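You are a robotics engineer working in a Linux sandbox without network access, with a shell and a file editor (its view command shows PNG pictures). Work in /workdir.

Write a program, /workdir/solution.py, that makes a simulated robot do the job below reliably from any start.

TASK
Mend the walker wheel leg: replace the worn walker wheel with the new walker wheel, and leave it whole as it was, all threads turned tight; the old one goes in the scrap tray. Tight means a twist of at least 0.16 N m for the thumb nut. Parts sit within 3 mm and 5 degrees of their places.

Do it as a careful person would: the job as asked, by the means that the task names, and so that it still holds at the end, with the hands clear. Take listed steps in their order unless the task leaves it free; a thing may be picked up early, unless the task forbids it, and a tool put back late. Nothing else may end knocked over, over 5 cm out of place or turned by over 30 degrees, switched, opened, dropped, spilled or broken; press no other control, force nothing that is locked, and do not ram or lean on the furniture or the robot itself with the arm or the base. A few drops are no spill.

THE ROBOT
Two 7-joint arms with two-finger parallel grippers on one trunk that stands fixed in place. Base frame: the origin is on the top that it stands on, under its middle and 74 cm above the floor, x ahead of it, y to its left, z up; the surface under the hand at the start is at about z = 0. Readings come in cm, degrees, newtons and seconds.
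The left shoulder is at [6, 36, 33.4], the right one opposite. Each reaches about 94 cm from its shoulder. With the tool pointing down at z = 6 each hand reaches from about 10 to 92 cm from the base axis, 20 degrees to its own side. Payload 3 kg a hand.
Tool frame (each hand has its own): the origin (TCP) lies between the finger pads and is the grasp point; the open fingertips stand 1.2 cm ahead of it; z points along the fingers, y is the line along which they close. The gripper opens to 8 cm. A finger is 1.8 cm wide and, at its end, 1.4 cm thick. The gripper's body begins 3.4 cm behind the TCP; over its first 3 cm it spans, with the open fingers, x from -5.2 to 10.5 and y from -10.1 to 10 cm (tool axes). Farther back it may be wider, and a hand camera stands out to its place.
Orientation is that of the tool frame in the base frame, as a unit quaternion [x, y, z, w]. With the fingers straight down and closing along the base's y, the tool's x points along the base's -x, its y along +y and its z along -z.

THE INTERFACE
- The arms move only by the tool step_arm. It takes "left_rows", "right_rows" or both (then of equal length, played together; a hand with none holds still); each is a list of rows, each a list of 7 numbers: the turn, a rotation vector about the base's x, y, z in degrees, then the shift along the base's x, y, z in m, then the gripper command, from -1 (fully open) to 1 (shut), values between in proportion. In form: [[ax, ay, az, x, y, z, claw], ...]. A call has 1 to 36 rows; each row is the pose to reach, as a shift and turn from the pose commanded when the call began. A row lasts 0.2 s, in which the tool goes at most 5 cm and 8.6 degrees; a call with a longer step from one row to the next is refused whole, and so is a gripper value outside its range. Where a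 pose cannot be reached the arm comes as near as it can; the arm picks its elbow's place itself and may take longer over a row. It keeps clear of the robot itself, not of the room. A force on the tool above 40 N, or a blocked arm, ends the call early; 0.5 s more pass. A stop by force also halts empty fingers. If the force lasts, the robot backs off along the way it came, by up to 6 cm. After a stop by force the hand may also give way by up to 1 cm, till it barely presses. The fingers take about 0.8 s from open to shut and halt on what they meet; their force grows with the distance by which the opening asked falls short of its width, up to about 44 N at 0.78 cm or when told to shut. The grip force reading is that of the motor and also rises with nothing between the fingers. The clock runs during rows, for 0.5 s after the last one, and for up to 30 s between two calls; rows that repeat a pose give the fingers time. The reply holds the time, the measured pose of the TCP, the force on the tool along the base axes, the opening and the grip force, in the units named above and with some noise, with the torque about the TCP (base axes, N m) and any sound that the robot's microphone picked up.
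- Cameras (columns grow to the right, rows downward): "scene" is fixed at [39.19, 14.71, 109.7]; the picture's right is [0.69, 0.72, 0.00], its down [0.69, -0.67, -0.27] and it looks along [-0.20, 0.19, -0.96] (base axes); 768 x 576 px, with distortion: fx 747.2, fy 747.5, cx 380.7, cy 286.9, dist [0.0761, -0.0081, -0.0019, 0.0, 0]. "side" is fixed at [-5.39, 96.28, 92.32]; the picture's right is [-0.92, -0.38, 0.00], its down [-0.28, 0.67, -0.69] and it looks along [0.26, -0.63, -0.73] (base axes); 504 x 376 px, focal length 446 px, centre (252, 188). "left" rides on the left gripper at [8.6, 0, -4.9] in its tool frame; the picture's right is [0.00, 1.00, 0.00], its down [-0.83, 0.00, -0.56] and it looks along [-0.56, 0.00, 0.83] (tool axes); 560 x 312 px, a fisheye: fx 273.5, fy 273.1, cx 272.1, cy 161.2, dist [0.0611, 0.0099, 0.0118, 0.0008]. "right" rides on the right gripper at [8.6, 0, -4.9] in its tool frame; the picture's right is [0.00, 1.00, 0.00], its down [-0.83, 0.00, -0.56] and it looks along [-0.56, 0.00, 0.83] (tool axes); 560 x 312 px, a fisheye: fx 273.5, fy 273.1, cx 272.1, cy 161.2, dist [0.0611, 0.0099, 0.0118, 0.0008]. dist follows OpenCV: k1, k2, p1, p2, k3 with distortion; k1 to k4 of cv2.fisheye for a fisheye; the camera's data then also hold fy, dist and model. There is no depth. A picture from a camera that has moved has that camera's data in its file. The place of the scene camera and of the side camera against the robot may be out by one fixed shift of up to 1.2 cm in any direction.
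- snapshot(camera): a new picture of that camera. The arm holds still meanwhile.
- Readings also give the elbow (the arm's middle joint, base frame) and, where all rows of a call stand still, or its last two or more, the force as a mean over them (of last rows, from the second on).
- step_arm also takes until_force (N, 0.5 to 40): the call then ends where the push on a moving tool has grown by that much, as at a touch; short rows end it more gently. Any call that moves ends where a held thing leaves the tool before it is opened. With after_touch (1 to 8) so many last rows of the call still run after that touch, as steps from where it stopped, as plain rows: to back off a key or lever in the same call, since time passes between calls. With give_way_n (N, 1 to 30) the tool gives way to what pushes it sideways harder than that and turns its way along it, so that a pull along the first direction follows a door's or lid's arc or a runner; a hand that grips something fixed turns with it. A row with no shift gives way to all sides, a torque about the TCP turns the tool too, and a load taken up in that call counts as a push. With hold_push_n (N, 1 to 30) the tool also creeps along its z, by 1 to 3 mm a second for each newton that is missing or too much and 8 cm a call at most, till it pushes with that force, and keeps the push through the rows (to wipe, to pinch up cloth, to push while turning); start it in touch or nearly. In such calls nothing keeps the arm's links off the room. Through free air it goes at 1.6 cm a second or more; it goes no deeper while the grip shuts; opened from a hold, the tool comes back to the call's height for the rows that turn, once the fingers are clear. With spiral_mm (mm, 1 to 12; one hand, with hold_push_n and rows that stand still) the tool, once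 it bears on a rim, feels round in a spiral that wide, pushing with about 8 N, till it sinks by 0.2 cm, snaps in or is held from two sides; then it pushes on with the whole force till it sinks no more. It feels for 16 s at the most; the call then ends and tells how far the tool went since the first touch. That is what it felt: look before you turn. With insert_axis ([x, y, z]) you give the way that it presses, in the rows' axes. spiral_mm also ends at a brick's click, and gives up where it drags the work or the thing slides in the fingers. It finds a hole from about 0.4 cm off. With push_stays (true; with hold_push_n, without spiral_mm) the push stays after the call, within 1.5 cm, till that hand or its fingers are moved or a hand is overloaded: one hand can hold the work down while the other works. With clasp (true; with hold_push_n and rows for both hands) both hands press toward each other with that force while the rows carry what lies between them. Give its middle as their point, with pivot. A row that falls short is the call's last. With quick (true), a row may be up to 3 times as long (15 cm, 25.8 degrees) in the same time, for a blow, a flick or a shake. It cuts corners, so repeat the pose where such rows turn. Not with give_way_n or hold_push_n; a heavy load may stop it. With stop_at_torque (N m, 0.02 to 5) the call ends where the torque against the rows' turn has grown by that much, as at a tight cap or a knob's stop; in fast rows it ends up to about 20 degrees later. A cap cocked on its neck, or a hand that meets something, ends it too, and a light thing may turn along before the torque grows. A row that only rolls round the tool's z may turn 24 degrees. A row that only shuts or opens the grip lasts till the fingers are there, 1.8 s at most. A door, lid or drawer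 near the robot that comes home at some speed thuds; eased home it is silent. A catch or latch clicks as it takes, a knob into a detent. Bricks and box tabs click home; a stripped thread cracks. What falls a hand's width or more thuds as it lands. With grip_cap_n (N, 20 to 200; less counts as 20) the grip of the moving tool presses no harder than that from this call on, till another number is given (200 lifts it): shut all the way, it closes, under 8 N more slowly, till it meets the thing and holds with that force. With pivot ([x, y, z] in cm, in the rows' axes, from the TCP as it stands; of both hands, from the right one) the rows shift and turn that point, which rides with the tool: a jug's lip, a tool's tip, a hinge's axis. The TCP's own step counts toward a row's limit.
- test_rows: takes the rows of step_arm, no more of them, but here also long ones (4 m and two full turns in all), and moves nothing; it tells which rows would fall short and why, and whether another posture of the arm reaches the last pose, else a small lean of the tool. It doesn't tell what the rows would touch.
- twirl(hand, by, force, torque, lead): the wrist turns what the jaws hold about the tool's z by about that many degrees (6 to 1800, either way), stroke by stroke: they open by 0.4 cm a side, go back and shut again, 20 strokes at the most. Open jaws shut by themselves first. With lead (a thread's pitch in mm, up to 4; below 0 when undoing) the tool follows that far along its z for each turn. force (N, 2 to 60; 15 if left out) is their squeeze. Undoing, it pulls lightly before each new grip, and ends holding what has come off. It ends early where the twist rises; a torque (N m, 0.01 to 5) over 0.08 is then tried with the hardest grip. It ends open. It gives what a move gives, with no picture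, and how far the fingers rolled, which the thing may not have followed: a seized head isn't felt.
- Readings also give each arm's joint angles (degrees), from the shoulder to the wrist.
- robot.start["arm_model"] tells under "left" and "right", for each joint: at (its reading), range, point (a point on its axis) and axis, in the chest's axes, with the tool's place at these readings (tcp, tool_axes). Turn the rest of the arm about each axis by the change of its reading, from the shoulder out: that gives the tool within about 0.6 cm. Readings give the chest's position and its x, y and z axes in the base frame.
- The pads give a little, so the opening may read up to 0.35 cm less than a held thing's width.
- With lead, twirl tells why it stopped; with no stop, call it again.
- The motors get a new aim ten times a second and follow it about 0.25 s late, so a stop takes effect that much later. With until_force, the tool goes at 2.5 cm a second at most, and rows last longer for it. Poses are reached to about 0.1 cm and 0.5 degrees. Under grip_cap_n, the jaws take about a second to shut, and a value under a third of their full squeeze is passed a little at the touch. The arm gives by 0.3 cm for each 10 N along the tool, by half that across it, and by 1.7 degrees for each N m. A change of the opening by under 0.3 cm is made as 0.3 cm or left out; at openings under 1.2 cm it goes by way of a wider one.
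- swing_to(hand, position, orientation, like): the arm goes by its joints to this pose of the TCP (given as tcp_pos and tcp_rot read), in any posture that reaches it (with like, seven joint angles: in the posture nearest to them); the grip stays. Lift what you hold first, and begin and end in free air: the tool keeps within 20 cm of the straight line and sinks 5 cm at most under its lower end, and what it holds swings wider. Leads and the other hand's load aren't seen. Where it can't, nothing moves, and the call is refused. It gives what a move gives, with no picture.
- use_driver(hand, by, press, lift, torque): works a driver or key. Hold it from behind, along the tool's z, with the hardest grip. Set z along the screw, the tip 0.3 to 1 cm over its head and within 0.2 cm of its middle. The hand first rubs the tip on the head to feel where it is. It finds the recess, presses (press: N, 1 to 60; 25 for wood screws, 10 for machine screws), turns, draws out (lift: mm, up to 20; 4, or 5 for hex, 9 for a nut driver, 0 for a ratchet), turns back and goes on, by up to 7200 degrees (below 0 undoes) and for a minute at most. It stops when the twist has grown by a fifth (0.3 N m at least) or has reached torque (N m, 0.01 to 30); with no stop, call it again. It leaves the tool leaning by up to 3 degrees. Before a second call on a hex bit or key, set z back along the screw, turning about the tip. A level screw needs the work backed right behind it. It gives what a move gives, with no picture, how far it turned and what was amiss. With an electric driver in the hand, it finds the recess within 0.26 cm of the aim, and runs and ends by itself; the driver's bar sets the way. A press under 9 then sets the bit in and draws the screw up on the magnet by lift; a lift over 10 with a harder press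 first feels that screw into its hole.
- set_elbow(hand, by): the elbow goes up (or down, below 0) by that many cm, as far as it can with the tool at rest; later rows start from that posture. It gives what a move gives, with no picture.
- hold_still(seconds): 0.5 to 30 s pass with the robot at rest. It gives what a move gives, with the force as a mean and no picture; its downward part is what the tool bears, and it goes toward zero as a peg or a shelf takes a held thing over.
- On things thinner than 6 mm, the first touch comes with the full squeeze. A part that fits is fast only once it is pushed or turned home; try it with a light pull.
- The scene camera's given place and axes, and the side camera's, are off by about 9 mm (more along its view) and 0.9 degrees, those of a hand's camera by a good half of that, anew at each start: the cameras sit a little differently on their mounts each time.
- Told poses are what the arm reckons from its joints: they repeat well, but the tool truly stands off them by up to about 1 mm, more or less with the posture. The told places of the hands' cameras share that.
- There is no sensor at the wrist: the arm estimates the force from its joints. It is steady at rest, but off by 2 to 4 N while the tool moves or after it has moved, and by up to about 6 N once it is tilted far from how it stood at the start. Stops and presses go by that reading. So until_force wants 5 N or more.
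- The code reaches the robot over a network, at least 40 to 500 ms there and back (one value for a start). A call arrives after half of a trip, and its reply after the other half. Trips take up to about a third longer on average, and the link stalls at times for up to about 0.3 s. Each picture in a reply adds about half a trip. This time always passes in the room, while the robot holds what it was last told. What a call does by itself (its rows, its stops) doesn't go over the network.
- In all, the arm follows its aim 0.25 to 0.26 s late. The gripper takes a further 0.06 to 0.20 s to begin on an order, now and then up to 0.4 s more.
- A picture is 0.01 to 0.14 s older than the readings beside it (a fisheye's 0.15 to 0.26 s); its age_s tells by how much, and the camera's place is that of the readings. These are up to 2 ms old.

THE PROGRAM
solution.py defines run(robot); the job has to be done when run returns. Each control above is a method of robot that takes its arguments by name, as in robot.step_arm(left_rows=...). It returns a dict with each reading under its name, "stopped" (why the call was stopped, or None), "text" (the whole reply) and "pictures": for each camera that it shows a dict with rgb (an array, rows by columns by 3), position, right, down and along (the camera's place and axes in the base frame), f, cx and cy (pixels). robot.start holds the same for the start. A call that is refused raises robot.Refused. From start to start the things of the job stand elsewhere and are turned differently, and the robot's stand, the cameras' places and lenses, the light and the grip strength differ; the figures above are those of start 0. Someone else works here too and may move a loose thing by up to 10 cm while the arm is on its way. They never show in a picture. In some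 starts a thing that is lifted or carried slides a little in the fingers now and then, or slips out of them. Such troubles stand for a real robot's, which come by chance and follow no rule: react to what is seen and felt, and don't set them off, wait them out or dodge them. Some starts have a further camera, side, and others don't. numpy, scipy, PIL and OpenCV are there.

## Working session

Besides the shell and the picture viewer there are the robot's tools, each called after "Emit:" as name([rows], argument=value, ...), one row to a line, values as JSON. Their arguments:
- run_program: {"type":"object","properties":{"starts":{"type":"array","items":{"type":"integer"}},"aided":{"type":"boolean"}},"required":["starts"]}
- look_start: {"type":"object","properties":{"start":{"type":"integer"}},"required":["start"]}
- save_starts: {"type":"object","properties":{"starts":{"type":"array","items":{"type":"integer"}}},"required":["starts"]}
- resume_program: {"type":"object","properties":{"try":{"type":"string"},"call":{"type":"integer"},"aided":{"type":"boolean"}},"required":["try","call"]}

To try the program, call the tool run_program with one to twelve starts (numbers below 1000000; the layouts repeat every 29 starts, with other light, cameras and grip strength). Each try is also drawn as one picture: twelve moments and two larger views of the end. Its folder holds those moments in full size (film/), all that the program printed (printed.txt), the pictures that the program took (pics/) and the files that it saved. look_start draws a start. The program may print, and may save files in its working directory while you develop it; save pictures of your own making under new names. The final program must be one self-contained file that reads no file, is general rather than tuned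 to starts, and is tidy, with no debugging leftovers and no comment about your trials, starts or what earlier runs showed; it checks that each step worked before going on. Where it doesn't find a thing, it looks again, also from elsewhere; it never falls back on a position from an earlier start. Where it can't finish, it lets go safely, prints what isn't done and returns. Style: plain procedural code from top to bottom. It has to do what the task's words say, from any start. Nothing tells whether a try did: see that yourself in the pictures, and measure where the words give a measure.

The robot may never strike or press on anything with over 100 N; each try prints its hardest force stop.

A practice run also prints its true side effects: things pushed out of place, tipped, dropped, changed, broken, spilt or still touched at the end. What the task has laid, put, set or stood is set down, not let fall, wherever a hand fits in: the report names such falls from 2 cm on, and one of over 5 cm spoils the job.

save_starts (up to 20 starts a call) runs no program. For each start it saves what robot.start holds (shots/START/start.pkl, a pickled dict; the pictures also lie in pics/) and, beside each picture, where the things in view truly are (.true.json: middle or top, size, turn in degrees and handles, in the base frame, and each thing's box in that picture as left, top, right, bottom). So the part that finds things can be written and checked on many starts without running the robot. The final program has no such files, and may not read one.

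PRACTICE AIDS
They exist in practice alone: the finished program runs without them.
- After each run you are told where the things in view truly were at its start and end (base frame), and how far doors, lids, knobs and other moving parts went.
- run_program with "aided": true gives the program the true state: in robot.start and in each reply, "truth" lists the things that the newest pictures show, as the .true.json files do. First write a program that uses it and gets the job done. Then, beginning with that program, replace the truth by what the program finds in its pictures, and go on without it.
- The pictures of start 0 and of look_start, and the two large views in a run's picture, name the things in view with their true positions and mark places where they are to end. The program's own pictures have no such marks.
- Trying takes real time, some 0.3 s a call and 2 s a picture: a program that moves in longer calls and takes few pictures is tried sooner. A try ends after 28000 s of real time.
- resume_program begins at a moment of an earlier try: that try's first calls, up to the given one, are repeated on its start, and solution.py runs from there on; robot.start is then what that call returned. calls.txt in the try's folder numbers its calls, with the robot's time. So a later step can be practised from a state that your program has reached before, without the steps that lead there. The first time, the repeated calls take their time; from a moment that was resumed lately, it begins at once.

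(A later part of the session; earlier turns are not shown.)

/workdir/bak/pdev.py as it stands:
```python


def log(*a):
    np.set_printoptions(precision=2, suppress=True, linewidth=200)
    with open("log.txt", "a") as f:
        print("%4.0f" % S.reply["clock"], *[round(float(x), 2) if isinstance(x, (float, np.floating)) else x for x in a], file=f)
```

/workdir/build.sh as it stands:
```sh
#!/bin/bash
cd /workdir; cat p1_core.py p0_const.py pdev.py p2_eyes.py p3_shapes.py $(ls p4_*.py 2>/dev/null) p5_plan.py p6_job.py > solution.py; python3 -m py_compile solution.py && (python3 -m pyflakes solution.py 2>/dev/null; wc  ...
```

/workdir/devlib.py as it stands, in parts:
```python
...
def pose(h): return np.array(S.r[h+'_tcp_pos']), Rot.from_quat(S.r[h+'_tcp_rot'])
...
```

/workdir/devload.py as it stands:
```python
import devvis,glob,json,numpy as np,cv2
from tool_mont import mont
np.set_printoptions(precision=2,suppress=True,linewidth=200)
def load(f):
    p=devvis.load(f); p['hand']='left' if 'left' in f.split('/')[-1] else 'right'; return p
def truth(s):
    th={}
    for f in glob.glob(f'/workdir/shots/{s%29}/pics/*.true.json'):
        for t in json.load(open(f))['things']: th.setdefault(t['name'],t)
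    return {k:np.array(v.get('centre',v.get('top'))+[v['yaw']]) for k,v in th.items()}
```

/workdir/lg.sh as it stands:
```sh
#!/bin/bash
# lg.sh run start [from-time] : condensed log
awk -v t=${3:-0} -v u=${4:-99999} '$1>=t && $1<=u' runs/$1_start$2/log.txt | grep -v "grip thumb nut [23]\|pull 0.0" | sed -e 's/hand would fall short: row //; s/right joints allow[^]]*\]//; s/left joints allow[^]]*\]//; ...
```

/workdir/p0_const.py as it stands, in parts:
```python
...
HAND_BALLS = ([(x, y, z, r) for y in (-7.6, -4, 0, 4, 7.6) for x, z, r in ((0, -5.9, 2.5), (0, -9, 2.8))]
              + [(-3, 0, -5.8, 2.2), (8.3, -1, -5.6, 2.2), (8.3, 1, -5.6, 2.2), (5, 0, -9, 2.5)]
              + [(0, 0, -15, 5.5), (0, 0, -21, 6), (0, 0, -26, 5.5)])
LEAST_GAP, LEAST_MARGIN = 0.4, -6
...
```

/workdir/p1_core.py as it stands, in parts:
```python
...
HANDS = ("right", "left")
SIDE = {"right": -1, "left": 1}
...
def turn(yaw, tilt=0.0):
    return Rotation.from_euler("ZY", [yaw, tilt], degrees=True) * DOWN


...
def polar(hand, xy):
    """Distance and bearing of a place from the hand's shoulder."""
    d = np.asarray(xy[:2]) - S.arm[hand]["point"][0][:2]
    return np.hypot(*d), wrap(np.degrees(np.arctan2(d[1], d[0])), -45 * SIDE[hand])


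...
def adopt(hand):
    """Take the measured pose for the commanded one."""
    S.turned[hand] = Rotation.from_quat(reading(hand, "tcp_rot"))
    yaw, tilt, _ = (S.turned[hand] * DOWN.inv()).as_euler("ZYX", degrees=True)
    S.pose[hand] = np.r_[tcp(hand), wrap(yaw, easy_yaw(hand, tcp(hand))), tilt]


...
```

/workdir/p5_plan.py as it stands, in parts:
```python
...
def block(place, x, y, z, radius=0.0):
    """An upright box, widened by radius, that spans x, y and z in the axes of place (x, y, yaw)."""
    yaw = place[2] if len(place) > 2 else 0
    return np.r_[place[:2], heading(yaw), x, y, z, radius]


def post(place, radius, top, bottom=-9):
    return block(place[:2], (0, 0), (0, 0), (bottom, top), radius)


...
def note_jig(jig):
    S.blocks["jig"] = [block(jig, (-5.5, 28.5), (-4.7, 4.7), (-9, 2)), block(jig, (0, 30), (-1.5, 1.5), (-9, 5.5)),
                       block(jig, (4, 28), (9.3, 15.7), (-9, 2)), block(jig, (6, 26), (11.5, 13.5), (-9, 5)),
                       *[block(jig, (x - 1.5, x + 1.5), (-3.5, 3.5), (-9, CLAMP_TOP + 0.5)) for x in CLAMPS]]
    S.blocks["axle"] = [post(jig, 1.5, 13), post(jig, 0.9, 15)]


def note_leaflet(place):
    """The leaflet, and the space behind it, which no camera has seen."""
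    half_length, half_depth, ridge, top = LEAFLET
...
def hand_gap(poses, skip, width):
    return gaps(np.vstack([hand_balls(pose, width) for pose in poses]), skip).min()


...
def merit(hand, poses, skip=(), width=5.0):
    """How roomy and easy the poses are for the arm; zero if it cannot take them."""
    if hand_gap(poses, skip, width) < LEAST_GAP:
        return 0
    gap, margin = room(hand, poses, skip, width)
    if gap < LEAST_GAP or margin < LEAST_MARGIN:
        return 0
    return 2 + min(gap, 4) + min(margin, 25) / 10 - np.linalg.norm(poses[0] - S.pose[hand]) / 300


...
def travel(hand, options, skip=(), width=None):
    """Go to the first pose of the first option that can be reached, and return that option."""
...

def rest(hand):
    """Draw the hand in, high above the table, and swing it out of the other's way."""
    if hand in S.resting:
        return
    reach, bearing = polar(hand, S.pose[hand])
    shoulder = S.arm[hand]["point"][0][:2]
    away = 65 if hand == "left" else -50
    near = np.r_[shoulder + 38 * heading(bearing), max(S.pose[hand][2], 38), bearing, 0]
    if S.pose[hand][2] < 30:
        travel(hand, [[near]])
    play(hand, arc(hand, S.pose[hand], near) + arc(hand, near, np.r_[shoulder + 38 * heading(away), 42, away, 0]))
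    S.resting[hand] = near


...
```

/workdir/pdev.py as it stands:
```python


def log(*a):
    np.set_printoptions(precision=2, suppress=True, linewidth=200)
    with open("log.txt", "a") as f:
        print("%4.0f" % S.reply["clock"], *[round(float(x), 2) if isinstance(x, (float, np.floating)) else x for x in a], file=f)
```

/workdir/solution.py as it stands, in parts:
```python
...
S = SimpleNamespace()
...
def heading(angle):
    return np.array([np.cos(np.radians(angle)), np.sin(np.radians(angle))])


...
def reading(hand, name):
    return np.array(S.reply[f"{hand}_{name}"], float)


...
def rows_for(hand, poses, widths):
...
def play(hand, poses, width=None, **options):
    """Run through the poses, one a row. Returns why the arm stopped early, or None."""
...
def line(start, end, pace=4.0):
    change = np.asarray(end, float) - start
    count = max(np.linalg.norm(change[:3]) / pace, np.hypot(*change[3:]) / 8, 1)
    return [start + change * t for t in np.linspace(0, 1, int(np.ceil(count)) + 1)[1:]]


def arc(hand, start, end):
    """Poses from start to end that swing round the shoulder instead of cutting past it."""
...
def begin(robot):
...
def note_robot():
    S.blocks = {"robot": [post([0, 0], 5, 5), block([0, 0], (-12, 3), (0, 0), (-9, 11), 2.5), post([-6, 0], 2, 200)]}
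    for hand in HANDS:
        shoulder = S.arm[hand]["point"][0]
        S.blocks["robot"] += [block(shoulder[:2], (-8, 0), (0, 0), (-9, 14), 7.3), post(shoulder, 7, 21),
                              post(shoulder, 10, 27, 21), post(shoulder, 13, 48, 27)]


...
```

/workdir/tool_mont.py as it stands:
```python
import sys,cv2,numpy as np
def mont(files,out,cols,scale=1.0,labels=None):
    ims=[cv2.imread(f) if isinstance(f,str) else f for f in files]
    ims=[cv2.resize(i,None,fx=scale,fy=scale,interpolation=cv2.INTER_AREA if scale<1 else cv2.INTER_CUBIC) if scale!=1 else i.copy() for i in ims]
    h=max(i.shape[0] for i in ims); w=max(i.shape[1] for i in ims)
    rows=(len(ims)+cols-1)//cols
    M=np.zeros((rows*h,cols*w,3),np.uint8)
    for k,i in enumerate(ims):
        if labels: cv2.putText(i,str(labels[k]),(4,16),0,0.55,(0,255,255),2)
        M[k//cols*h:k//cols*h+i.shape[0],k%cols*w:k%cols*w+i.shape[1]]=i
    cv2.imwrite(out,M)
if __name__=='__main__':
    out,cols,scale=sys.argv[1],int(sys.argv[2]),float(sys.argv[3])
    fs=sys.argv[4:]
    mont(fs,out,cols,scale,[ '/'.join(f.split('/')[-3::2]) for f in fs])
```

View /workdir/start0/pics/000_scene.png

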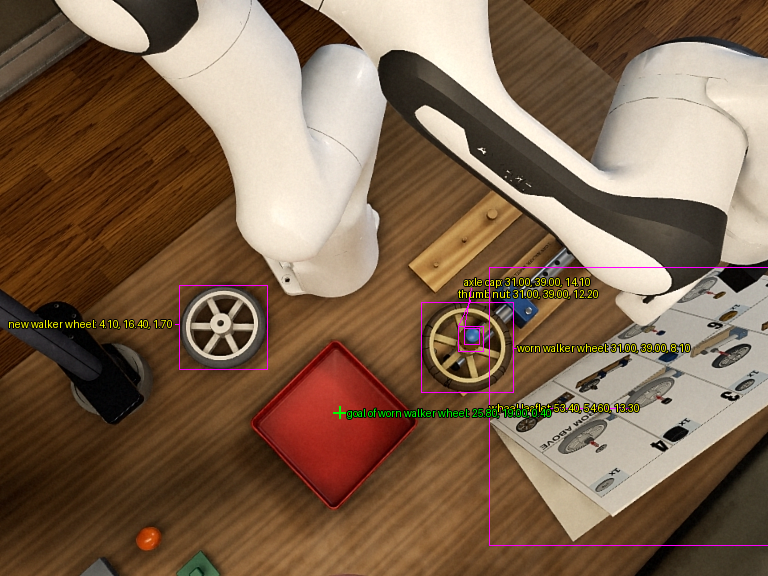

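```bash
cd /workdir && cat > t20.py <<'E'
from devload import *
for s in range(29):
    t=truth(s)
    a=t['worn walker wheel']
    print(s,'axle',a[:2],'new',t['new walker wheel'][:2],'rel',t['new walker wheel'][:2]-a[:2],'tray',[ (v[:2],round(v[3])) for k,v in t.items() if 'tray' in k],'leaf',[ (v[:2]-a[:2],round(v[3])) for k,v in t.items() if k=='wheel leaflet' or 'wheel' in k and 'leaflet' in k])
print(list(truth(0)))
print(set(k for s in range(29) for k in truth(s)))
E
python3 t20.py
```

```text
0 axle [31. 39.] new [ 4.1 16.4] rel [-26.9 -22.6] tray [] leaf [(array([22.4, 15.6]), -99)]
1 axle [36.  4.] new [ 23.4 -24.7] rel [-12.6 -28.7] tray [] leaf [(array([22.1, 10.7]), -84)]
2 axle [36. 14.] new [24.   8.3] rel [-12.   -5.7] tray [(array([ 38.3, -12.6]), -109)] leaf [(array([20.3, 11.7]), -96)]
3 axle [31. 19.] new [ 3.6 17.5] rel [-27.4  -1.5] tray [(array([35.1, -1.8]), -107)] leaf [(array([22.5, 14.1]), -93)]
4 axle [36. 14.] new [16.3 -5.3] rel [-19.7 -19.3] tray [(array([37.8, -2.9]), 102)] leaf [(array([23.6, 10.7]), -90)]
5 axle [36.  4.] new [ 20.4 -20.2] rel [-15.6 -24.2] tray [(array([ 45.2, -15.3]), -65)] leaf [(array([21.8, 17.7]), -80)]
6 axle [36. -6.] new [  8.2 -18.1] rel [-27.8 -12.1] tray [(array([ 52.4, -27.3]), -94)] leaf [(array([19.4, 10.5]), -89)]
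7 axle [36.  4.] new [ 15.7 -10.7] rel [-20.3 -14.7] tray [] leaf [(array([25.3, 22.4]), -91)]
8 axle [36.  9.] new [ 12.  -13.6] rel [-24.  -22.6] tray [(array([ 35.7, -11.2]), -94)] leaf [(array([22. , 17.6]), -97)]
9 axle [31. -1.] new [  8.1 -17.4] rel [-22.9 -16.4] tray [] leaf [(array([21.8, 15.7]), -85)]
10 axle [36.  4.] new [18.9 -8.2] rel [-17.1 -12.2] tray [(array([ 46.3, -19.8]), -73)] leaf [(array([20.8,  9.8]), -89)]
11 axle [36.  4.] new [ 24.9 -15.5] rel [-11.1 -19.5] tray [(array([ 51.7, -19.2]), -110)] leaf [(array([23.2, 11.1]), -94)]
12 axle [36.  4.] new [ 23.2 -17.4] rel [-12.8 -21.4] tray [(array([ 56.4, -13.3]), -93)] leaf [(array([19.7, 17.7]), -94)]
13 axle [36.  4.] new [22.7 -5.5] rel [-13.3  -9.5] tray [(array([ 51.5, -20.1]), -127)] leaf [(array([22.7, 17.1]), -87)]
14 axle [36.  9.] new [  9.5 -16.2] rel [-26.5 -25.2] tray [(array([ 36.9, -13.2]), -58)] leaf [(array([25. ,  9.6]), -90)]
15 axle [36.  4.] new [ 12.3 -18.9] rel [-23.7 -22.9] tray [(array([ 53.5, -17.5]), -60)] leaf [(array([20.7, 17.3]), -87)]
16 axle [36. -1.] new [ 18.3 -17.3] rel [-17.7 -16.3] tray [(array([ 40.2, -27. ]), -79)] leaf [(array([20.1, 18.9]), -82)]
17 axle [36. -6.] new [ 12.9 -13.1] rel [-23.1  -7.1] tray [(array([ 35.4, -21.9]), -75)] leaf [(array([19.6, 17.7]), -93)]
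18 axle [36. 14.] new [ 22.5 -18. ] rel [-13.5 -32. ] tray [(array([45.5, -7.8]), -61)] leaf [(array([24.5, 16.2]), -86)]
19 axle [36. -6.] new [ 20.9 -25.8] rel [-15.1 -19.8] tray [(array([ 49. , -29.1]), -116)] leaf [(array([18.7, 11.4]), -90)]
20 axle [36.  4.] new [ 18.3 -14.4] rel [-17.7 -18.4] tray [(array([ 51.9, -19.2]), -89)] leaf [(array([23.6, 13.3]), -85)]
21 axle [31.  9.] new [17.2  2.3] rel [-13.8  -6.7] tray [(array([ 36.4, -17.6]), -98)] leaf [(array([19.6, 18.7]), -92)]
22 axle [31. 14.] new [16.8  7.4] rel [-14.2  -6.6] tray [] leaf [(array([22. , 20.7]), -95)]
23 axle [36. -1.] new [ 11.1 -21.2] rel [-24.9 -20.2] tray [(array([ 32.7, -16.6]), -101)] leaf [(array([19.4, 14.4]), -89)]
24 axle [36.  4.] new [  5.9 -18.8] rel [-30.1 -22.8] tray [(array([ 40.6, -22.2]), -105)] leaf [(array([21.7, 14.2]), -95)]
25 axle [36. 14.] new [15.5 -8.1] rel [-20.5 -22.1] tray [(array([ 39.9, -12.7]), -119)] leaf [(array([22.2,  9.9]), -92)]
26 axle [36.  4.] new [ 19.5 -14.9] rel [-16.5 -18.9] tray [] leaf [(array([25.9, 10.5]), -90)]
27 axle [36.  4.] new [15.5 -9. ] rel [-20.5 -13. ] tray [(array([ 52.6, -12.1]), -105)] leaf [(array([18.9, 22.6]), -91)]
28 axle [36.  4.] new [17.8 -5.8] rel [-18.2  -9.8] tray [(array([ 39.5, -14.7]), -116)] leaf [(array([21.5, 22. ]), -101)]
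['new walker wheel', 'spacer bush', 'axle washer', 'thumb nut', 'axle cap', 'worn walker wheel', 'scrap', 'wheel leaflet', 'knurled knob']
{'spacer bush', 'new walker wheel', 'thumb nut', 'worn walker wheel', 'scrap', 'wheel leaflet', 'knurled knob', 'cup wheel', 'scrap tray', 'tablet stand', 'peg board', 'axle cap', 'alarm lens', 'window lid', 'axle washer'}
```

```bash
cd /workdir && W=200 ./lg.sh 022 0 | grep -v TEST | tail -60; echo; W=200 ./lg.sh 022 0 | grep TEST | tail -12
```

```text
 12 survey 0.81 [31.25 38.5 8.65] 0.15 [31.25 38.5 91.56] 0.58 [53.16 54.87 81.71]
 34 mount right [ 0.22 0.2 -0.65 -0.26 -0.11 -0.25 30.96 39.07] 0.18 [0.88 0.81 0.86 0.89 0.89]
 34 wheel new wheel 0.25 [29.56 46.87 2.25]
 34 wheel new wheel 0.94 [ 4.16 16.47 2.25]
 34 wheel new wheel 0.24 [27.56 56.27 2.25]
 34 tray 0.95 [25.76 19.07 2.75]
 34 TROUBLE the right arm finds no clear way

 23 TEST 9 (row 8: the other arm; 0.6 cm an NCP [ 31.25 38.5 17.15 116.29 0. ]
 27 TEST 9 (row 4: the other arm; 0.6 cm an NCP [ 28.34 39.21 20.65 166.29 0. ]
 34 TEST 16 (row 15: the other arm; 2.7 cm a NCP [ 30.96 39.07 17. 116.62 0. ]
```

```bash
cd /workdir && W=200 ./lg.sh 022 3 | grep -v TEST | tail -22; echo; W=200 ./lg.sh 022 3 | grep TEST | tail -12; python3 - <<'E'
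import pickle,numpy as np
st=pickle.load(open('/workdir/shots/0/start.pkl','rb'))
for h in ('left','right'):
    a=st['arm_model'][h]
    print(h); 
    for k in a: print(' ',k,np.round(a[k],2).tolist())
E
```

```text
 270 held wheel 0.56 [0.07 0.05 0. 0.01 0.02]
 277 laid [35.17 -1.77 0.41] [35.13 -1.8 0.4 ]
 280 wheel worn wheel 0.94 [35.13 -1.8 2.65]
 280 in tray [35.13 -1.8 0.4 ] 0.39 [35.13 -1.96 73.25]
 294 wheel new wheel 0.51 [ 3.73 17.56 2.25]
 294 fit new wheel [ 3.72 17.45 2.25 0.29 -0.31] right [ 11.73 17.56 12.75 287.43 34. ] [ 3.73 17.56 3.75 287.43 34. ]
 298 grip new wheel 2.96 [ 3.75 17.41 3.74]
 307 held wheel 0.55 [ 0.09 0.11 0.03 -0.54 -0.43]
 319 seat [31.14 19.02 6.48]
 323 mounted [31.06 19.05 8.77 -0.07 -0.27]
 428 part spacer 0.89 [51.24 -2.98 0. ]
 428 fit spacer [51.24 -2.93 0. 0. 0. ] 0.81 0.12 [ 51.13 -2.97 1.37 216.21 15. ]
 438 ref spacer 1.43 [0.07 0.07 0.06] 0.57 [0.02 1.47 1.64]
 439 grip spacer 1.89 [51.22 -2.87 1.69]
 488 parked spacer [23.14 5.01 1.74] 172.5
 492 part spacer 0.94 [23.05 5.12 0. ]
 492 fit spacer [23.06 5.08 0. 0. 0. ] 0.81 0.1 [ 23.14 5.01 1.2 187.33 0. ]
 502 ref spacer 1.25 [ 0. 0.01 -0.09] 0.62 [-0.05 1.48 1.62]
 503 grip spacer 1.78 [23.01 5.08 1.52]
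 504 STOP out of reach ['right hand out of reach, approached as far as the arm can: row 2 (row 2: joint 3, 5, 6 at its end (1 is at the shoulder); 0.6 cm and 0.0 d)', ""] [23.05 4.98 4.77] 1.78
 504 TROUBLE the right arm finds no clear way
 513 STOP out of reach ['right hand out of reach, approached as far as the arm can: row 2 (row 2: joint 3, 5, 6 at its end (1 is at the shoulder); 0.6 cm and 0.0 d)', ""] [22.97 4.96 4.65] 5.0

 504 TEST 17 (row 1: joint 3, 5, 6 at its end (1 is at the shoulder); sho AP [ 31.13 18.96 16.88 110.44 0. ]
 504 TEST 14 (row 1: joint 3, 5, 6 at its end (1 is at the shoulder); sho AP [ 31.13 18.96 16.88 110.44 0. ]
 504 TEST 18 (row 1: joint 3, 5, 6 at its end (1 is at the shoulder); sho AP [ 31.13 18.96 16.88 110.44 0. ]
 504 TEST 19 (row 1: joint 3, 5, 6 at its end (1 is at the shoulder); sho AP [ 31.13 18.96 16.88 110.44 0. ]
 504 TEST 18 (row 1: joint 3, 5, 6 at its end (1 is at the shoulder); sho AP [ 31.13 18.96 16.88 110.44 0. ]
 504 TEST 18 (row 1: joint 3, 5, 6 at its end (1 is at the shoulder); sho AP [ 31.13 18.96 16.88 110.44 0. ]
 504 TEST 18 (row 1: joint 3, 5, 6 at its end (1 is at the shoulder); sho AP [ 31.13 18.96 16.88 110.44 0. ]
 504 TEST 19 (row 1: joint 3, 5, 6 at its end (1 is at the shoulder); sho AP [ 31.13 18.96 16.88 110.44 0. ]
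 504 TEST 19 (row 1: joint 3, 5, 6 at its end (1 is at the shoulder); sho AP [ 31.13 18.96 16.88 110.44 0. ]
 504 TEST 19 (row 1: joint 3, 5, 6 at its end (1 is at the shoulder); sho AP [ 31.13 18.96 16.88 110.44 0. ]
 504 TEST 19 (row 1: joint 3, 5, 6 at its end (1 is at the shoulder); sho AP [ 31.13 18.96 16.88 110.44 0. ]
 504 TEST 16 (row 1: joint 3, 5, 6 at its end (1 is at the shoulder); sho AP [ 31.13 18.96 16.88 110.44 0. ]
left
  at [-25.63, -29.91, -0.01, 138.94, -0.03, 70.99, -25.66]
  range [[-164.0, 164.0], [-99.0, 99.0], [-164.0, 164.0], [6.0, 174.0], [-164.0, 164.0], [-33.0, 179.0], [-209.0, 119.0]]
  point [[6.0, 36.0, 0.0], [6.0, 36.0, 0.0], [-8.21, 29.19, 27.39], [-1.76, 32.28, 31.51], [33.4, 49.15, 26.78], [33.4, 49.15, 26.78], [41.32, 52.95, 16.08]]
  axis [[0.0, 0.0, -1.0], [-0.43, 0.9, 0.0], [0.45, 0.22, -0.87], [-0.43, 0.9, -0.0], [-0.85, -0.41, 0.33], [-0.43, 0.9, 0.0], [0.0, -0.0, 1.0]]Traceback (most recent call last):
  File "<stdin>", line 6, in <module>
    return _wrapfunc(a, 'round', decimals=decimals, out=out)
    return _wrapit(obj, method, *args, **kwds)
    result = getattr(arr, method)(*args, **kwds)
numpy._core._exceptions._UFuncOutputCastingError: Cannot cast ufunc 'multiply' output from dtype('float64') to dtype('bool') with casting rule 'same_kind'
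```

```bash
cd /workdir && grep -H SLIP runs/*/log.txt | cut -c1-150; grep -n "away = " bak/*.py bak/*/*.py 2>/dev/null | head; ls bak; ls runs/022_start23; cat runs/022_start23/printed.txt | tail -30
```

```text
runs/016_start35/log.txt: 151 SLIP thumb nut [35.92 -5.97 16.55]
runs/016_start35/log.txt: 201 SLIP washer [36.02 -5.98 14.9 ]
runs/021_start24/log.txt: 267 SLIP thumb nut [21.9  -8.02  4.01]
runs/021_start35/log.txt: 224 SLIP washer [36.01 -5.93 14.65]
runs/022_start23/log.txt: 162 SLIP thumb nut [ 45.08 -14.28  10.83]
bak/p5_plan.py:150:    away = 65 if hand == "left" else -50
p0_const.py
p1_core.py
p2_eyes.py
p3_shapes.py
p4_parts.py
p5_plan.py
p6_job.py
pdev.py
calls.txt
film
film.png
log.txt
pics
printed.txt
solution.py
Stopped: the new wheel does not go on the axle. Not done: put the new wheel on, put the spacer on, put the washer on, put the thumb nut on, put the axle cap on
```

```bash
cd /workdir && for r in runs/*/; do if [ -f $r/log.txt ]; then echo -n "$(basename $r): "; grep " held \[" $r/log.txt | awk '{printf "%s ", $0}' | sed -e 's/held//g; s/  */ /g' | cut -c1-260; echo; fi; done | tail -32
```

```text
019_start23: 
019_start24: 
019_start6: 
019_start9: 
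020_start0: 
020_start23: 
020_start24: 
020_start3: 
021_start0: 
021_start23: 
021_start24:  479 [2.72 0.5 0. ] 0.82 513 [1.55 0.33 0. ] 0.83 547 [0.42 0.69 0. ] 0.74 562 [1.39 0.24 0. ] 0.55 592 [0.1 0.53 0. ] 0.86 603 [0.09 0.79 0. ] 0.77 625 [0.14 0.6 0. ] 0.65 638 [0.12 0.69 0. ] 0.58 785 [-0.61 0.23 0. ] 0.55 801 [-1.01 0.44 0. ] 0.66 

021_start3: 
021_start33:  372 [-0.78 -0.06 0. ] 0.72 388 [ 0.67 -0.19 0. ] 0.55 419 [-0.09 0.46 0. ] 0.77 434 [0.16 0.04 0. ] 0.49 463 [0.14 0.11 0. ] 0.59 476 [0.13 0.21 0. ] 0.58 661 [0.69 0. 0. ] 0.67 679 [0.94 0.08 0. ] 0.67 

021_start35: 
021_start48:  444 [ 0.29 -0.24 0. ] 0.51 456 [ 0.74 -0.32 0. ] 0.6 

021_start67:  453 [1.17 0.25 0. ] 0.71 466 [1.6 0.21 0. ] 0.61 499 [-0.53 0.45 0. ] 0.84 511 [0.34 0.18 0. ] 0.76 546 [-0.05 0.15 0. ] 0.78 561 [-0.54 0.06 0. ] 0.65 741 [0.9 0.32 0. ] 0.64 760 [2.51 0.4 0. ] 0.46 

022_start0: 
022_start23: 
022_start3: 
022_start35:  378 [2.38 1.07 0. ] 0.83 410 [2.33 0.94 0. ] 0.87 446 [2.34 1.01 0. ] 0.88 489 [0.18 0.98 0. ] 0.6 518 [-0.18 0.78 0. ] 0.5 676 [1.18 0.55 0. ] 0.63 

022_start60:  310 [-0.13 -0.29 0. ] 0.43 348 [ 0.44 -0.12 0. ] 0.64 388 [ 0.7 -0.59 0. ] 0.4 560 [-0.07 -0.32 0. ] 0.7 

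022_start63: 
022_start65: 
022_start68:  318 [ 1.36 -0.58 0. ] 0.8 354 [-1.03 -0.5 0. ] 0.78 396 [ 3.02 -0.67 0. ] 0.47 431 [ 0.95 -0.87 0. ] 0.62 665 [ 1.64 -0.43 0. ] 0.8 696 [ 0.13 -0.56 0. ] 0.75 
```

```bash
cd /workdir && ls shots/*/pics/*side.png | wc -l; cat tool_mont.py; python3 - <<'E'
import glob,cv2,numpy as np
fs=[f'/workdir/shots/{s}/pics/000_side.png' for s in range(29)]
import os
fs=[f for f in fs if os.path.exists(f)][:6]
print(fs)
ims=[cv2.imread(f) for f in fs]
cv2.imwrite('/workdir/m.png',np.vstack([np.hstack(ims[:3]),np.hstack(ims[3:6])]))
E
```

```text
29
import sys,cv2,numpy as np
def mont(files,out,cols,scale=1.0,labels=None):
    ims=[cv2.imread(f) if isinstance(f,str) else f for f in files]
    ims=[cv2.resize(i,None,fx=scale,fy=scale,interpolation=cv2.INTER_AREA if scale<1 else cv2.INTER_CUBIC) if scale!=1 else i.copy() for i in ims]
    h=max(i.shape[0] for i in ims); w=max(i.shape[1] for i in ims)
    rows=(len(ims)+cols-1)//cols
    M=np.zeros((rows*h,cols*w,3),np.uint8)
    for k,i in enumerate(ims):
        if labels: cv2.putText(i,str(labels[k]),(4,16),0,0.55,(0,255,255),2)
        M[k//cols*h:k//cols*h+i.shape[0],k%cols*w:k%cols*w+i.shape[1]]=i
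    cv2.imwrite(out,M)
if __name__=='__main__':
    out,cols,scale=sys.argv[1],int(sys.argv[2]),float(sys.argv[3])
    fs=sys.argv[4:]
    mont(fs,out,cols,scale,[ '/'.join(f.split('/')[-3::2]) for f in fs])
['/workdir/shots/0/pics/000_side.png', '/workdir/shots/1/pics/000_side.png', '/workdir/shots/2/pics/000_side.png', '/workdir/shots/3/pics/000_side.png', '/workdir/shots/4/pics/000_side.png', '/workdir/shots/5/pics/000_side.png']
```

View /workdir/m.png

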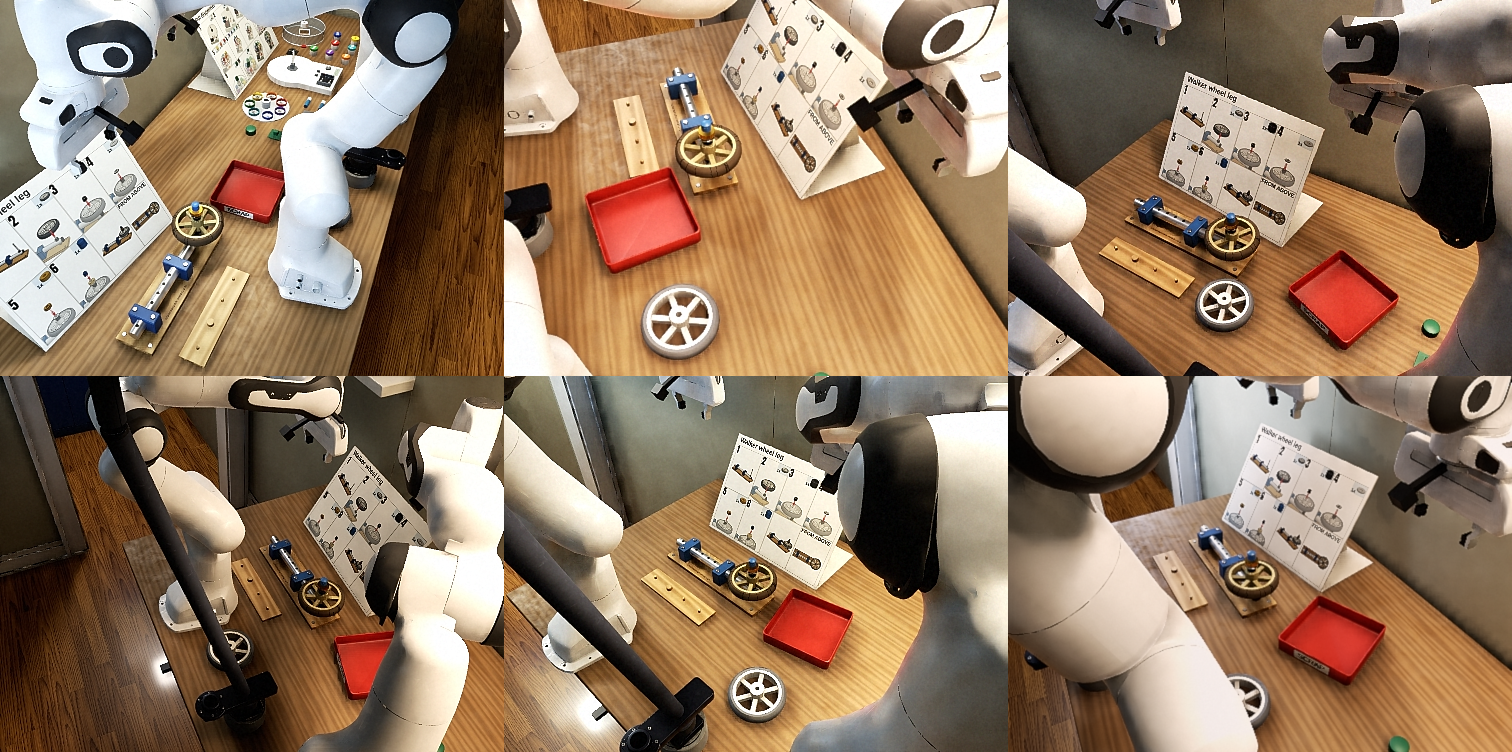

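```bash
cd /workdir && ./build.sh && cat >> solution.py <<'E'


def run(robot):
    begin(robot); note_robot()
    import re
    sh=S.arm["left"]["point"][0][:2]
    axle=np.array([31,39.])
    def test(hand,path):
        picks = np.unique(np.linspace(0, len(path) - 1, 36).round().astype(int))
        rows = rows_for(hand, [path[i] for i in picks], [5]*36)
        t=robot.test_rows(**{f"{hand}_rows": rows})["text"]
        if "fall short" not in t: return "ok"
        return t[t.find("row"):][:110].replace("\n"," ")
    for b,r,z in ((65,38,42),(65,50,42),(50,50,48),(80,38,42),(80,52,42),(100,52,42),(120,52,42),(140,50,42),(160,50,42)):
        if b==50: continue
        play("left", arc("left", S.pose["left"], np.r_[sh+r*heading(b),z,b,0]))
        a=np.r_[axle,36,116,0]; low=np.r_[axle,12.7,116,0]
        out=[]
        p=arc("right",S.pose["right"],a)+line(a,low)
        out.append(test("right",p))
        out.append(test("right",p+line(low,low+[0,0,0,135,0])+line(low+[0,0,0,135,0],low-[0,0,0,135,0])))
        print(b,r,z,reading("left","joint angles")[:4],*out,sep="\n   ")
E
```

```text
1401 solution.py
```

Emit:
run_program(starts=[0], aided=true)

```text
start 0: the program ran to its end; ended at 24 s after 24 calls; force stops 2, the hardest at 40 N; side effects: none; picture: runs/023_start0/film.png
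truly, at the start (base frame, cm): new walker wheel middle [4.1, 16.4, 1.7], turned 166.0 degrees; spacer bush middle [31.0, 39.0, 10.5], turned -90.0 degrees; axle washer middle [31.0, 39.0, 11.3], turned -90.0 degrees; thumb nut middle [31.0, 39.0, 12.2], turned -90.0 degrees; axle cap middle [31.0, 39.0, 14.1], turned -90.0 degrees; worn walker wheel middle [31.0, 39.0, 8.1], turned -90.0 degrees; scrap top [25.8, 19.0, 0.4], turned -177.0 degrees; wheel leaflet middle [53.4, 54.6, 13.3], turned -99.0 degrees; knurled knob middle [36.0, -6.0, 1.0], turned -90.0 degrees
truly, at the end (base frame, cm): new walker wheel middle [4.1, 16.4, 1.7], turned 166.0 degrees; spacer bush middle [31.0, 39.0, 10.5], turned -90.0 degrees; axle washer middle [31.0, 39.0, 11.3], turned -90.0 degrees; thumb nut middle [31.0, 39.0, 12.2], turned -90.0 degrees; axle cap middle [31.0, 39.0, 14.1], turned -90.0 degrees; worn walker wheel middle [31.0, 39.0, 8.1], turned -90.0 degrees; scrap top [25.8, 19.0, 0.4], turned -177.0 degrees; wheel leaflet middle [53.4, 54.6, 13.3], turned -99.0 degrees; knurled knob middle [36.0, -6.0, 1.0], turned -90.0 degrees
65
   38
   42
   [-50.4 -33.3 -11.9 137.1]
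   row 13, 14, 15, 16, 19, 20, 21 (row 13: the arm is stretched; short by 0.7 cm and 2.0 degrees; no clear postur
   row 7, 8, 9, 10, 11, 12, 13, 14, 15, 16, 17, 18, 19, 20, 21, 22, 23, 24, 25, 26, 27, 28, 29, 30, 31, 32, 33, 3
65
   50
   42
   [-48.1 -11.2 -15.6 117.6]
   row 13, 14, 15, 16, 19, 20, 21 (row 13: the arm is stretched; short by 0.7 cm and 2.0 degrees; no clear postur
   row 7, 8, 9, 10, 11, 12, 13, 14, 15, 16, 17, 18, 19, 20, 21, 22, 23, 24, 25, 26, 27, 28, 29, 30, 31, 32, 33, 3
80
   38
   42
   [-58.8 -34.5 -17.2 137.3]
   row 13, 14, 15, 16, 19, 20, 21 (row 13: the arm is stretched; short by 0.7 cm and 2.0 degrees; no clear postur
   row 7, 8, 9, 10, 11, 12, 13, 14, 15, 16, 17, 18, 19, 20, 21, 22, 23, 24, 25, 26, 27, 28, 29, 30, 31, 32, 33, 3
80
   52
   42
   [-55.2  -8.  -23.4 114. ]
   row 13, 14, 15, 16, 19, 20, 21 (row 13: the arm is stretched; short by 0.7 cm and 2.0 degrees; no clear postur
   row 7, 8, 9, 10, 11, 12, 13, 14, 15, 16, 17, 18, 19, 20, 21, 22, 23, 24, 25, 26, 27, 28, 29, 30, 31, 32, 33, 3
100
   52
   42
   [-64.   -9.1 -33.9 114.1]
   row 13, 14, 15, 16, 18, 19, 20, 21 (row 13: the arm is stretched; short by 0.7 cm and 2.0 degrees; no clear po
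   row 7, 8, 9, 10, 11, 12, 13, 14, 15, 16, 17, 18, 19, 20, 21, 22, 23, 24, 25, 26, 27, 28, 29, 30, 31, 32, 33, 3
120
   52
   42
   [-72.8 -10.5 -44.1 113.9]
   row 13, 14, 15, 16, 18, 19, 20, 21 (row 13: the arm is stretched; short by 0.7 cm and 2.0 degrees; no clear po
   row 7, 8, 9, 10, 11, 12, 13, 14, 15, 16, 17, 18, 19, 20, 21, 22, 23, 24, 25, 26, 27, 28, 29, 30, 31, 32, 33, 3
140
   50
   42
   [-34.6  -8.4   3.2 115.2]
   row 13, 14, 15, 16, 19 (row 13: the arm is stretched; short by 0.7 cm and 2.0 degrees; no clear posture reache
   row 7, 8, 9, 10 (row 7: the arm is stretched; short by 0.7 cm and 2.0 degrees; no clear posture reaches the la
160
   50
   42
   [-34.1  -9.5   3.8 116.7]
   row 13, 14, 15, 16, 19 (row 13: the arm is stretched; short by 0.8 cm and 2.0 degrees; no clear posture reache
   row 7, 8, 9, 10 (row 7: the arm is stretched; short by 0.6 cm and 2.0 degrees; no clear posture reaches the la
```

```bash
cd /workdir && ./build.sh && cat >> solution.py <<'E'


def run(robot):
    begin(robot); note_robot()
    import re
    sh=S.arm["left"]["point"][0][:2]
    axle=np.array([31,39.])
    def test(hand,path):
        picks = np.unique(np.linspace(0, len(path) - 1, 36).round().astype(int))
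        rows = rows_for(hand, [path[i] for i in picks], [5]*36)
        t=robot.test_rows(**{f"{hand}_rows": rows})["text"]
        if "fall short" not in t: return "ok"
        t=t[t.find("row"):]
        return t[:t.find("degrees")].replace("\n"," ").replace(", ",",")
    play("left", arc("left", S.pose["left"], np.r_[sh+38*heading(65),42,65,0]))
    play("right", arc("right", S.pose["right"], np.r_[34,18,24,100,0]))
    for b,r,z in ((65,38,42),(65,50,42),(80,38,42),(80,50,42),(50,40,42),(35,40,42)):
        play("left", arc("left", S.pose["left"], np.r_[sh+r*heading(b),z,b,0]))
        a=np.r_[axle,20,116,0]; low=np.r_[axle,12.7,116,0]
        out=[]
        p=[(a+S.pose["right"])/2,a,low]
        out.append(test("right",p+[low+[0,0,0,d,0] for d in (30,60,90,135,60,0,-30,-60,-90,-135)]))
        print(b,r,z,reading("left","joint angles")[:4],*out)
E
```

```text
1401 solution.py
```

Emit:
run_program(starts=[0], aided=true)

```text
start 0: the program ran to its end; ended at 18 s after 14 calls; force stops 0; side effects: none; picture: runs/024_start0/film.png
truly, at the start (base frame, cm): new walker wheel middle [4.1, 16.4, 1.7], turned 166.0 degrees; spacer bush middle [31.0, 39.0, 10.5], turned -90.0 degrees; axle washer middle [31.0, 39.0, 11.3], turned -90.0 degrees; thumb nut middle [31.0, 39.0, 12.2], turned -90.0 degrees; axle cap middle [31.0, 39.0, 14.1], turned -90.0 degrees; worn walker wheel middle [31.0, 39.0, 8.1], turned -90.0 degrees; scrap top [25.8, 19.0, 0.4], turned -177.0 degrees; wheel leaflet middle [53.4, 54.6, 13.3], turned -99.0 degrees; knurled knob middle [36.0, -6.0, 1.0], turned -90.0 degrees
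truly, at the end (base frame, cm): new walker wheel middle [4.1, 16.4, 1.7], turned 166.0 degrees; spacer bush middle [31.0, 39.0, 10.5], turned -90.0 degrees; axle washer middle [31.0, 39.0, 11.3], turned -90.0 degrees; thumb nut middle [31.0, 39.0, 12.2], turned -90.0 degrees; axle cap middle [31.0, 39.0, 14.1], turned -90.0 degrees; worn walker wheel middle [31.0, 39.0, 8.1], turned -90.0 degrees; scrap top [25.8, 19.0, 0.4], turned -177.0 degrees; scrap tray middle [25.8, 19.0, 1.8], turned -177.0 degrees; knurled knob middle [36.0, -6.0, 1.0], turned -90.0 degrees; window lid middle [28.0, -7.5, 1.2], turned -90.0 degrees; wheel leaflet middle [53.4, 54.6, 13.3], turned -99.0 degrees; alarm lens middle [20.0, -9.5, 1.2], turned -90.0 degrees; battery hatch middle [20.5, -18.5, 1.1], turned -90.0 degrees
65 38 42 [-50.3 -33.3 -11.9 137.1] row 3,4,5,6,7,8,9,10,11,12,13 (row 3: the arm would meet the other arm; short by 7.3 cm and 0.0 
65 50 42 [-48.1 -11.1 -15.6 117.5] row 2,3,4,5,6,7,8,9,10,11,12,13 (row 2: the arm would meet the other arm; short by 1.2 cm and 1.0 
80 38 42 [-58.8 -34.7 -17.3 137.4] row 2,3,4,5,6,7,8,9,10,11,12,13 (row 2: the arm would meet the other arm; short by 1.2 cm and 1.0 
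80 50 42 [-55.5 -11.9 -22.6 117.7] row 2,3,4,5,6,7,8,9,10,11,12,13 (row 2: the arm would meet the other arm; short by 1.2 cm and 1.0 
50 40 42 [-42.7 -29.1  -5.9 134.4] row 3,4,5,6,7,8,9,10,11,12,13 (row 3: the arm would meet the other arm; short by 3.7 cm and 0.0 
35 40 42 [-3.480e+01 -2.880e+01 -1.000e-01  1.345e+02] ok
```

```bash
cd /workdir && grep -n "away" runs/02[01]_start0/solution.py | head; W=200 ./lg.sh 021 0 | grep -v TEST | tail -32; grep TEST runs/021_start0/log.txt | tail -5 | cut -c1-170
```

```text
runs/020_start0/solution.py:662:    away = 65 if hand == "left" else -50
runs/020_start0/solution.py:666:    play(hand, arc(hand, S.pose[hand], near) + arc(hand, near, np.r_[shoulder + 38 * heading(away), 42, away, 0]))
runs/021_start0/solution.py:673:    away = 65 if hand == "left" else -50
runs/021_start0/solution.py:677:    play(hand, arc(hand, S.pose[hand], near) + arc(hand, near, np.r_[shoulder + 38 * heading(away), 42, away, 0]))
 11 survey 0.8 [31.25 38.5 8.65] 0.15 [31.25 38.5 90.8 ] 0.58 [53.28 54.92 81.7 ]
 54 TROUBLE the axle could not be measured
  54 TEST 23  would fall short: row 22 (row 22: the arm would meet the other arm; short by 0.6 cm and 0.0 degrees; another posture of the arm reaches the last pose) [ 31.
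  54 TEST 25  would fall short: row 24 (row 24: the arm would meet the other arm; short by 0.6 cm and 0.0 degrees; another posture of the arm reaches the last pose) [ 31.
  54 TEST 27  would fall short: row 26 (row 26: the arm would meet the other arm; short by 0.6 cm and 0.0 degrees; another posture of the arm reaches the last pose) [ 31.
  54 TEST 29  would fall short: row 28 (row 28: the arm would meet the other arm; short by 0.5 cm and 0.0 degrees; another posture of the arm reaches the last pose) [ 31.
  54 TEST 21  would fall short: row 6, 7, 8, 9, 10, 11, 12, 13, 14, 15, 16, 17, 18, 19, 20, 21 (row 6: the arm would meet the other arm; short by 0.0 cm and 4.0 degrees; 
```

```bash
cd /workdir && mkdir -p bak2 && cp p*.py bak2/ && python3 - <<'E'
import re
def sub(f,a,b,n=1):
    s=open(f).read(); assert s.count(a)>=1,(f,a); assert n!=1 or s.count(a)==1,(f,a,s.count(a)); open(f,'w').write(s.replace(a,b))

# hand model, bench
sub('p0_const.py','''+ [(-3, 0, -5.8, 2.2), (8.3, -1, -5.6, 2.2), (8.3, 1, -5.6, 2.2), (5, 0, -9, 2.5)]''',
 '''+ [(x, y, z, r) for y in (-1.5, 1.5) for x, z, r in ((-3.3, -5.5, 2.1), (-3.3, -8, 2.1), (8.3, -5.6, 2.2))]
              + [(5, 0, -9, 2.5)]''')
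sub('p5_plan.py','''    S.blocks["axle"] = [post(jig, 1.5, 13), post(jig, 0.9, 15)]
''','''    S.blocks["axle"] = [post(jig, 1.5, 13), post(jig, 0.9, 15)]
    S.blocks["bench"] = [block(jig, (-200, 200), (-200, -35), (-9, 200)),     # the wall behind it
                         block(jig, (-200, -42), (-200, 200), (-9, 9)),       # the other work on it
                         block(jig, (-200, -56), (-200, -12), (-9, 28))]
''')
sub('p5_plan.py','''    if hand_gap(poses, skip, width) < LEAST_GAP:
        return 0
''','''    between = [pose for a, b in zip(poses, poses[1:]) for pose in line(a, b, 1.5)]
    if hand_gap(poses, skip, width) < LEAST_GAP or between and hand_gap(between, skip, width) < LEAST_GAP:
        return 0
''')
s=open('p5_plan.py').read()
s=s[:s.index('def rest(hand):')]+'''def withdraw(hand):
    """Draw the hand in, high above the table; a wrist that has flipped over is swung back on the way."""
    shoulder = S.arm[hand]["point"][0][:2]
    bearing = -SIDE[hand] * np.clip(-SIDE[hand] * polar(hand, S.pose[hand])[1], -20, 45)
    near = np.r_[shoulder + 38 * heading(bearing), max(S.pose[hand][2], 38), bearing, 0]
    if is_twisted(hand):
        play(hand, line(S.pose[hand], np.r_[S.pose[hand][:2], max(S.pose[hand][2], 28), S.pose[hand][3:]]))
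        S.reply = S.robot.swing_to(hand=hand, position=near[:3].tolist(), orientation=turn(bearing).as_quat().tolist(),
                                   like=[-SIDE[hand] * float(bearing), -30, 0, 138, 0, 70, 0])
        adopt(hand)
        log("swing", reading(hand, "joint angles"), S.reply["stopped"])
    elif S.pose[hand][2] < 30:
        travel(hand, [[near]])
    play(hand, arc(hand, S.pose[hand], near))


def is_twisted(hand):
    upper_arm, forearm = abs(reading(hand, "joint angles")[[2, 4]])
    return upper_arm > 70 or forearm > 100


def use(hand):
    """Rest the other hand out of the way, and bring this one out."""
    other = HANDS[hand == "right"]
    if other not in S.resting:
        withdraw(other)
        S.resting[other], away = S.pose[other], 35 if other == "left" else -50
        play(other, arc(other, S.pose[other], np.r_[S.arm[other]["point"][0][:2] + 38 * heading(away), 42, away, 0]))
    S.hand = hand
    if hand in S.resting:
        play(hand, arc(hand, S.pose[hand], S.resting.pop(hand)))
    if is_twisted(hand):
        withdraw(hand)
'''
open('p5_plan.py','w').write(s)
E
python3 - <<'E'
import pickle,numpy as np
for s in range(29):
    st=pickle.load(open(f'/workdir/shots/{s}/start.pkl','rb'))
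    print(s,st['left_tcp_pos'],st['right_tcp_pos'],np.round(st['left_joint angles'])[[2,4]],np.round(st['right_joint angles'])[[2,4]], end=' | ' if s%2==0 else '\n')
E
```

```text
0 [41.33, 52.95, 39.49] [55.46, 7.46, 33.34] [0. 0.] [ 6. -2.] | 1 [55.63, 22.98, 38.47] [57.65, -25.56, 32.87] [5. 1.] [6. 0.]
2 [49.44, 44.37, 42.96] [55.42, -8.0, 33.47] [-2. -1.] [ 5. -0.] | 3 [38.59, 40.59, 39.74] [55.03, 9.67, 35.99] [-2. -1.] [ 4. -2.]
4 [47.85, 44.77, 39.57] [48.46, -2.3, 34.63] [-2. -1.] [6. 0.] | 5 [50.65, 16.46, 40.66] [49.61, -30.68, 37.88] [8. 2.] [4. 2.]
6 [48.35, 3.99, 40.48] [48.43, -35.94, 41.44] [9. 1.] [-2. -1.] | 7 [58.24, 29.53, 41.0] [58.05, -25.6, 43.37] [4. 0.] [5. 1.]
8 [44.12, 27.7, 36.0] [51.04, -16.36, 34.35] [4. 2.] [6. 1.] | 9 [55.2, 10.86, 39.9] [55.45, -41.92, 39.06] [6. 0.] [-1. -0.]
10 [53.67, 20.5, 33.35] [58.44, -22.45, 42.04] [5. 1.] [5. 0.] | 11 [52.72, 22.07, 36.9] [57.79, -22.65, 39.87] [6. 1.] [5. 0.]
12 [48.93, 23.92, 34.19] [51.97, -18.31, 39.22] [8. 3.] [6. 1.] | 13 [52.94, 28.11, 42.6] [51.52, -23.81, 34.34] [5. 1.] [6. 1.]
14 [55.13, 33.9, 35.16] [54.62, -15.12, 34.01] [-0. -0.] [6. 0.] | 15 [45.79, 16.0, 32.96] [52.78, -32.57, 35.87] [-28. -11.] [4. 1.]
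16 [48.07, 6.33, 38.31] [52.92, -33.53, 34.78] [13.  2.] [2. 0.] | 17 [47.6, 9.48, 41.1] [49.7, -35.03, 39.27] [9. 2.] [-0. -0.]
18 [57.94, 39.05, 35.38] [65.11, -21.14, 38.59] [0. 0.] [ 4. -1.] | 19 [48.26, 5.12, 36.96] [44.1, -36.86, 34.48] [4. 0.] [-0. -0.]
20 [44.16, 20.05, 34.49] [56.38, -23.66, 41.9] [-24. -12.] [5. 1.] | 21 [51.63, 32.04, 32.49] [54.33, -12.74, 36.05] [4. 1.] [6. 0.]
22 [47.04, 38.42, 39.33] [58.52, -2.55, 42.61] [-1. -1.] [ 5. -1.] | 23 [55.78, 13.37, 39.02] [52.81, -30.05, 34.38] [4. 0.] [4. 1.]
24 [53.9, 12.08, 41.13] [54.55, -27.46, 35.35] [4. 0.] [4. 1.] | 25 [46.49, 35.87, 38.24] [54.24, -6.72, 38.65] [-1. -0.] [ 5. -0.]
26 [45.07, 17.97, 34.28] [55.88, -32.27, 42.12] [-21.  -9.] [3. 0.] | 27 [49.41, 18.99, 36.47] [56.37, -28.41, 36.7] [8. 2.] [4. 1.]
28 [51.2, 24.47, 35.63] [57.95, -20.28, 39.89] [8. 2.] [5. 0.] | 
```

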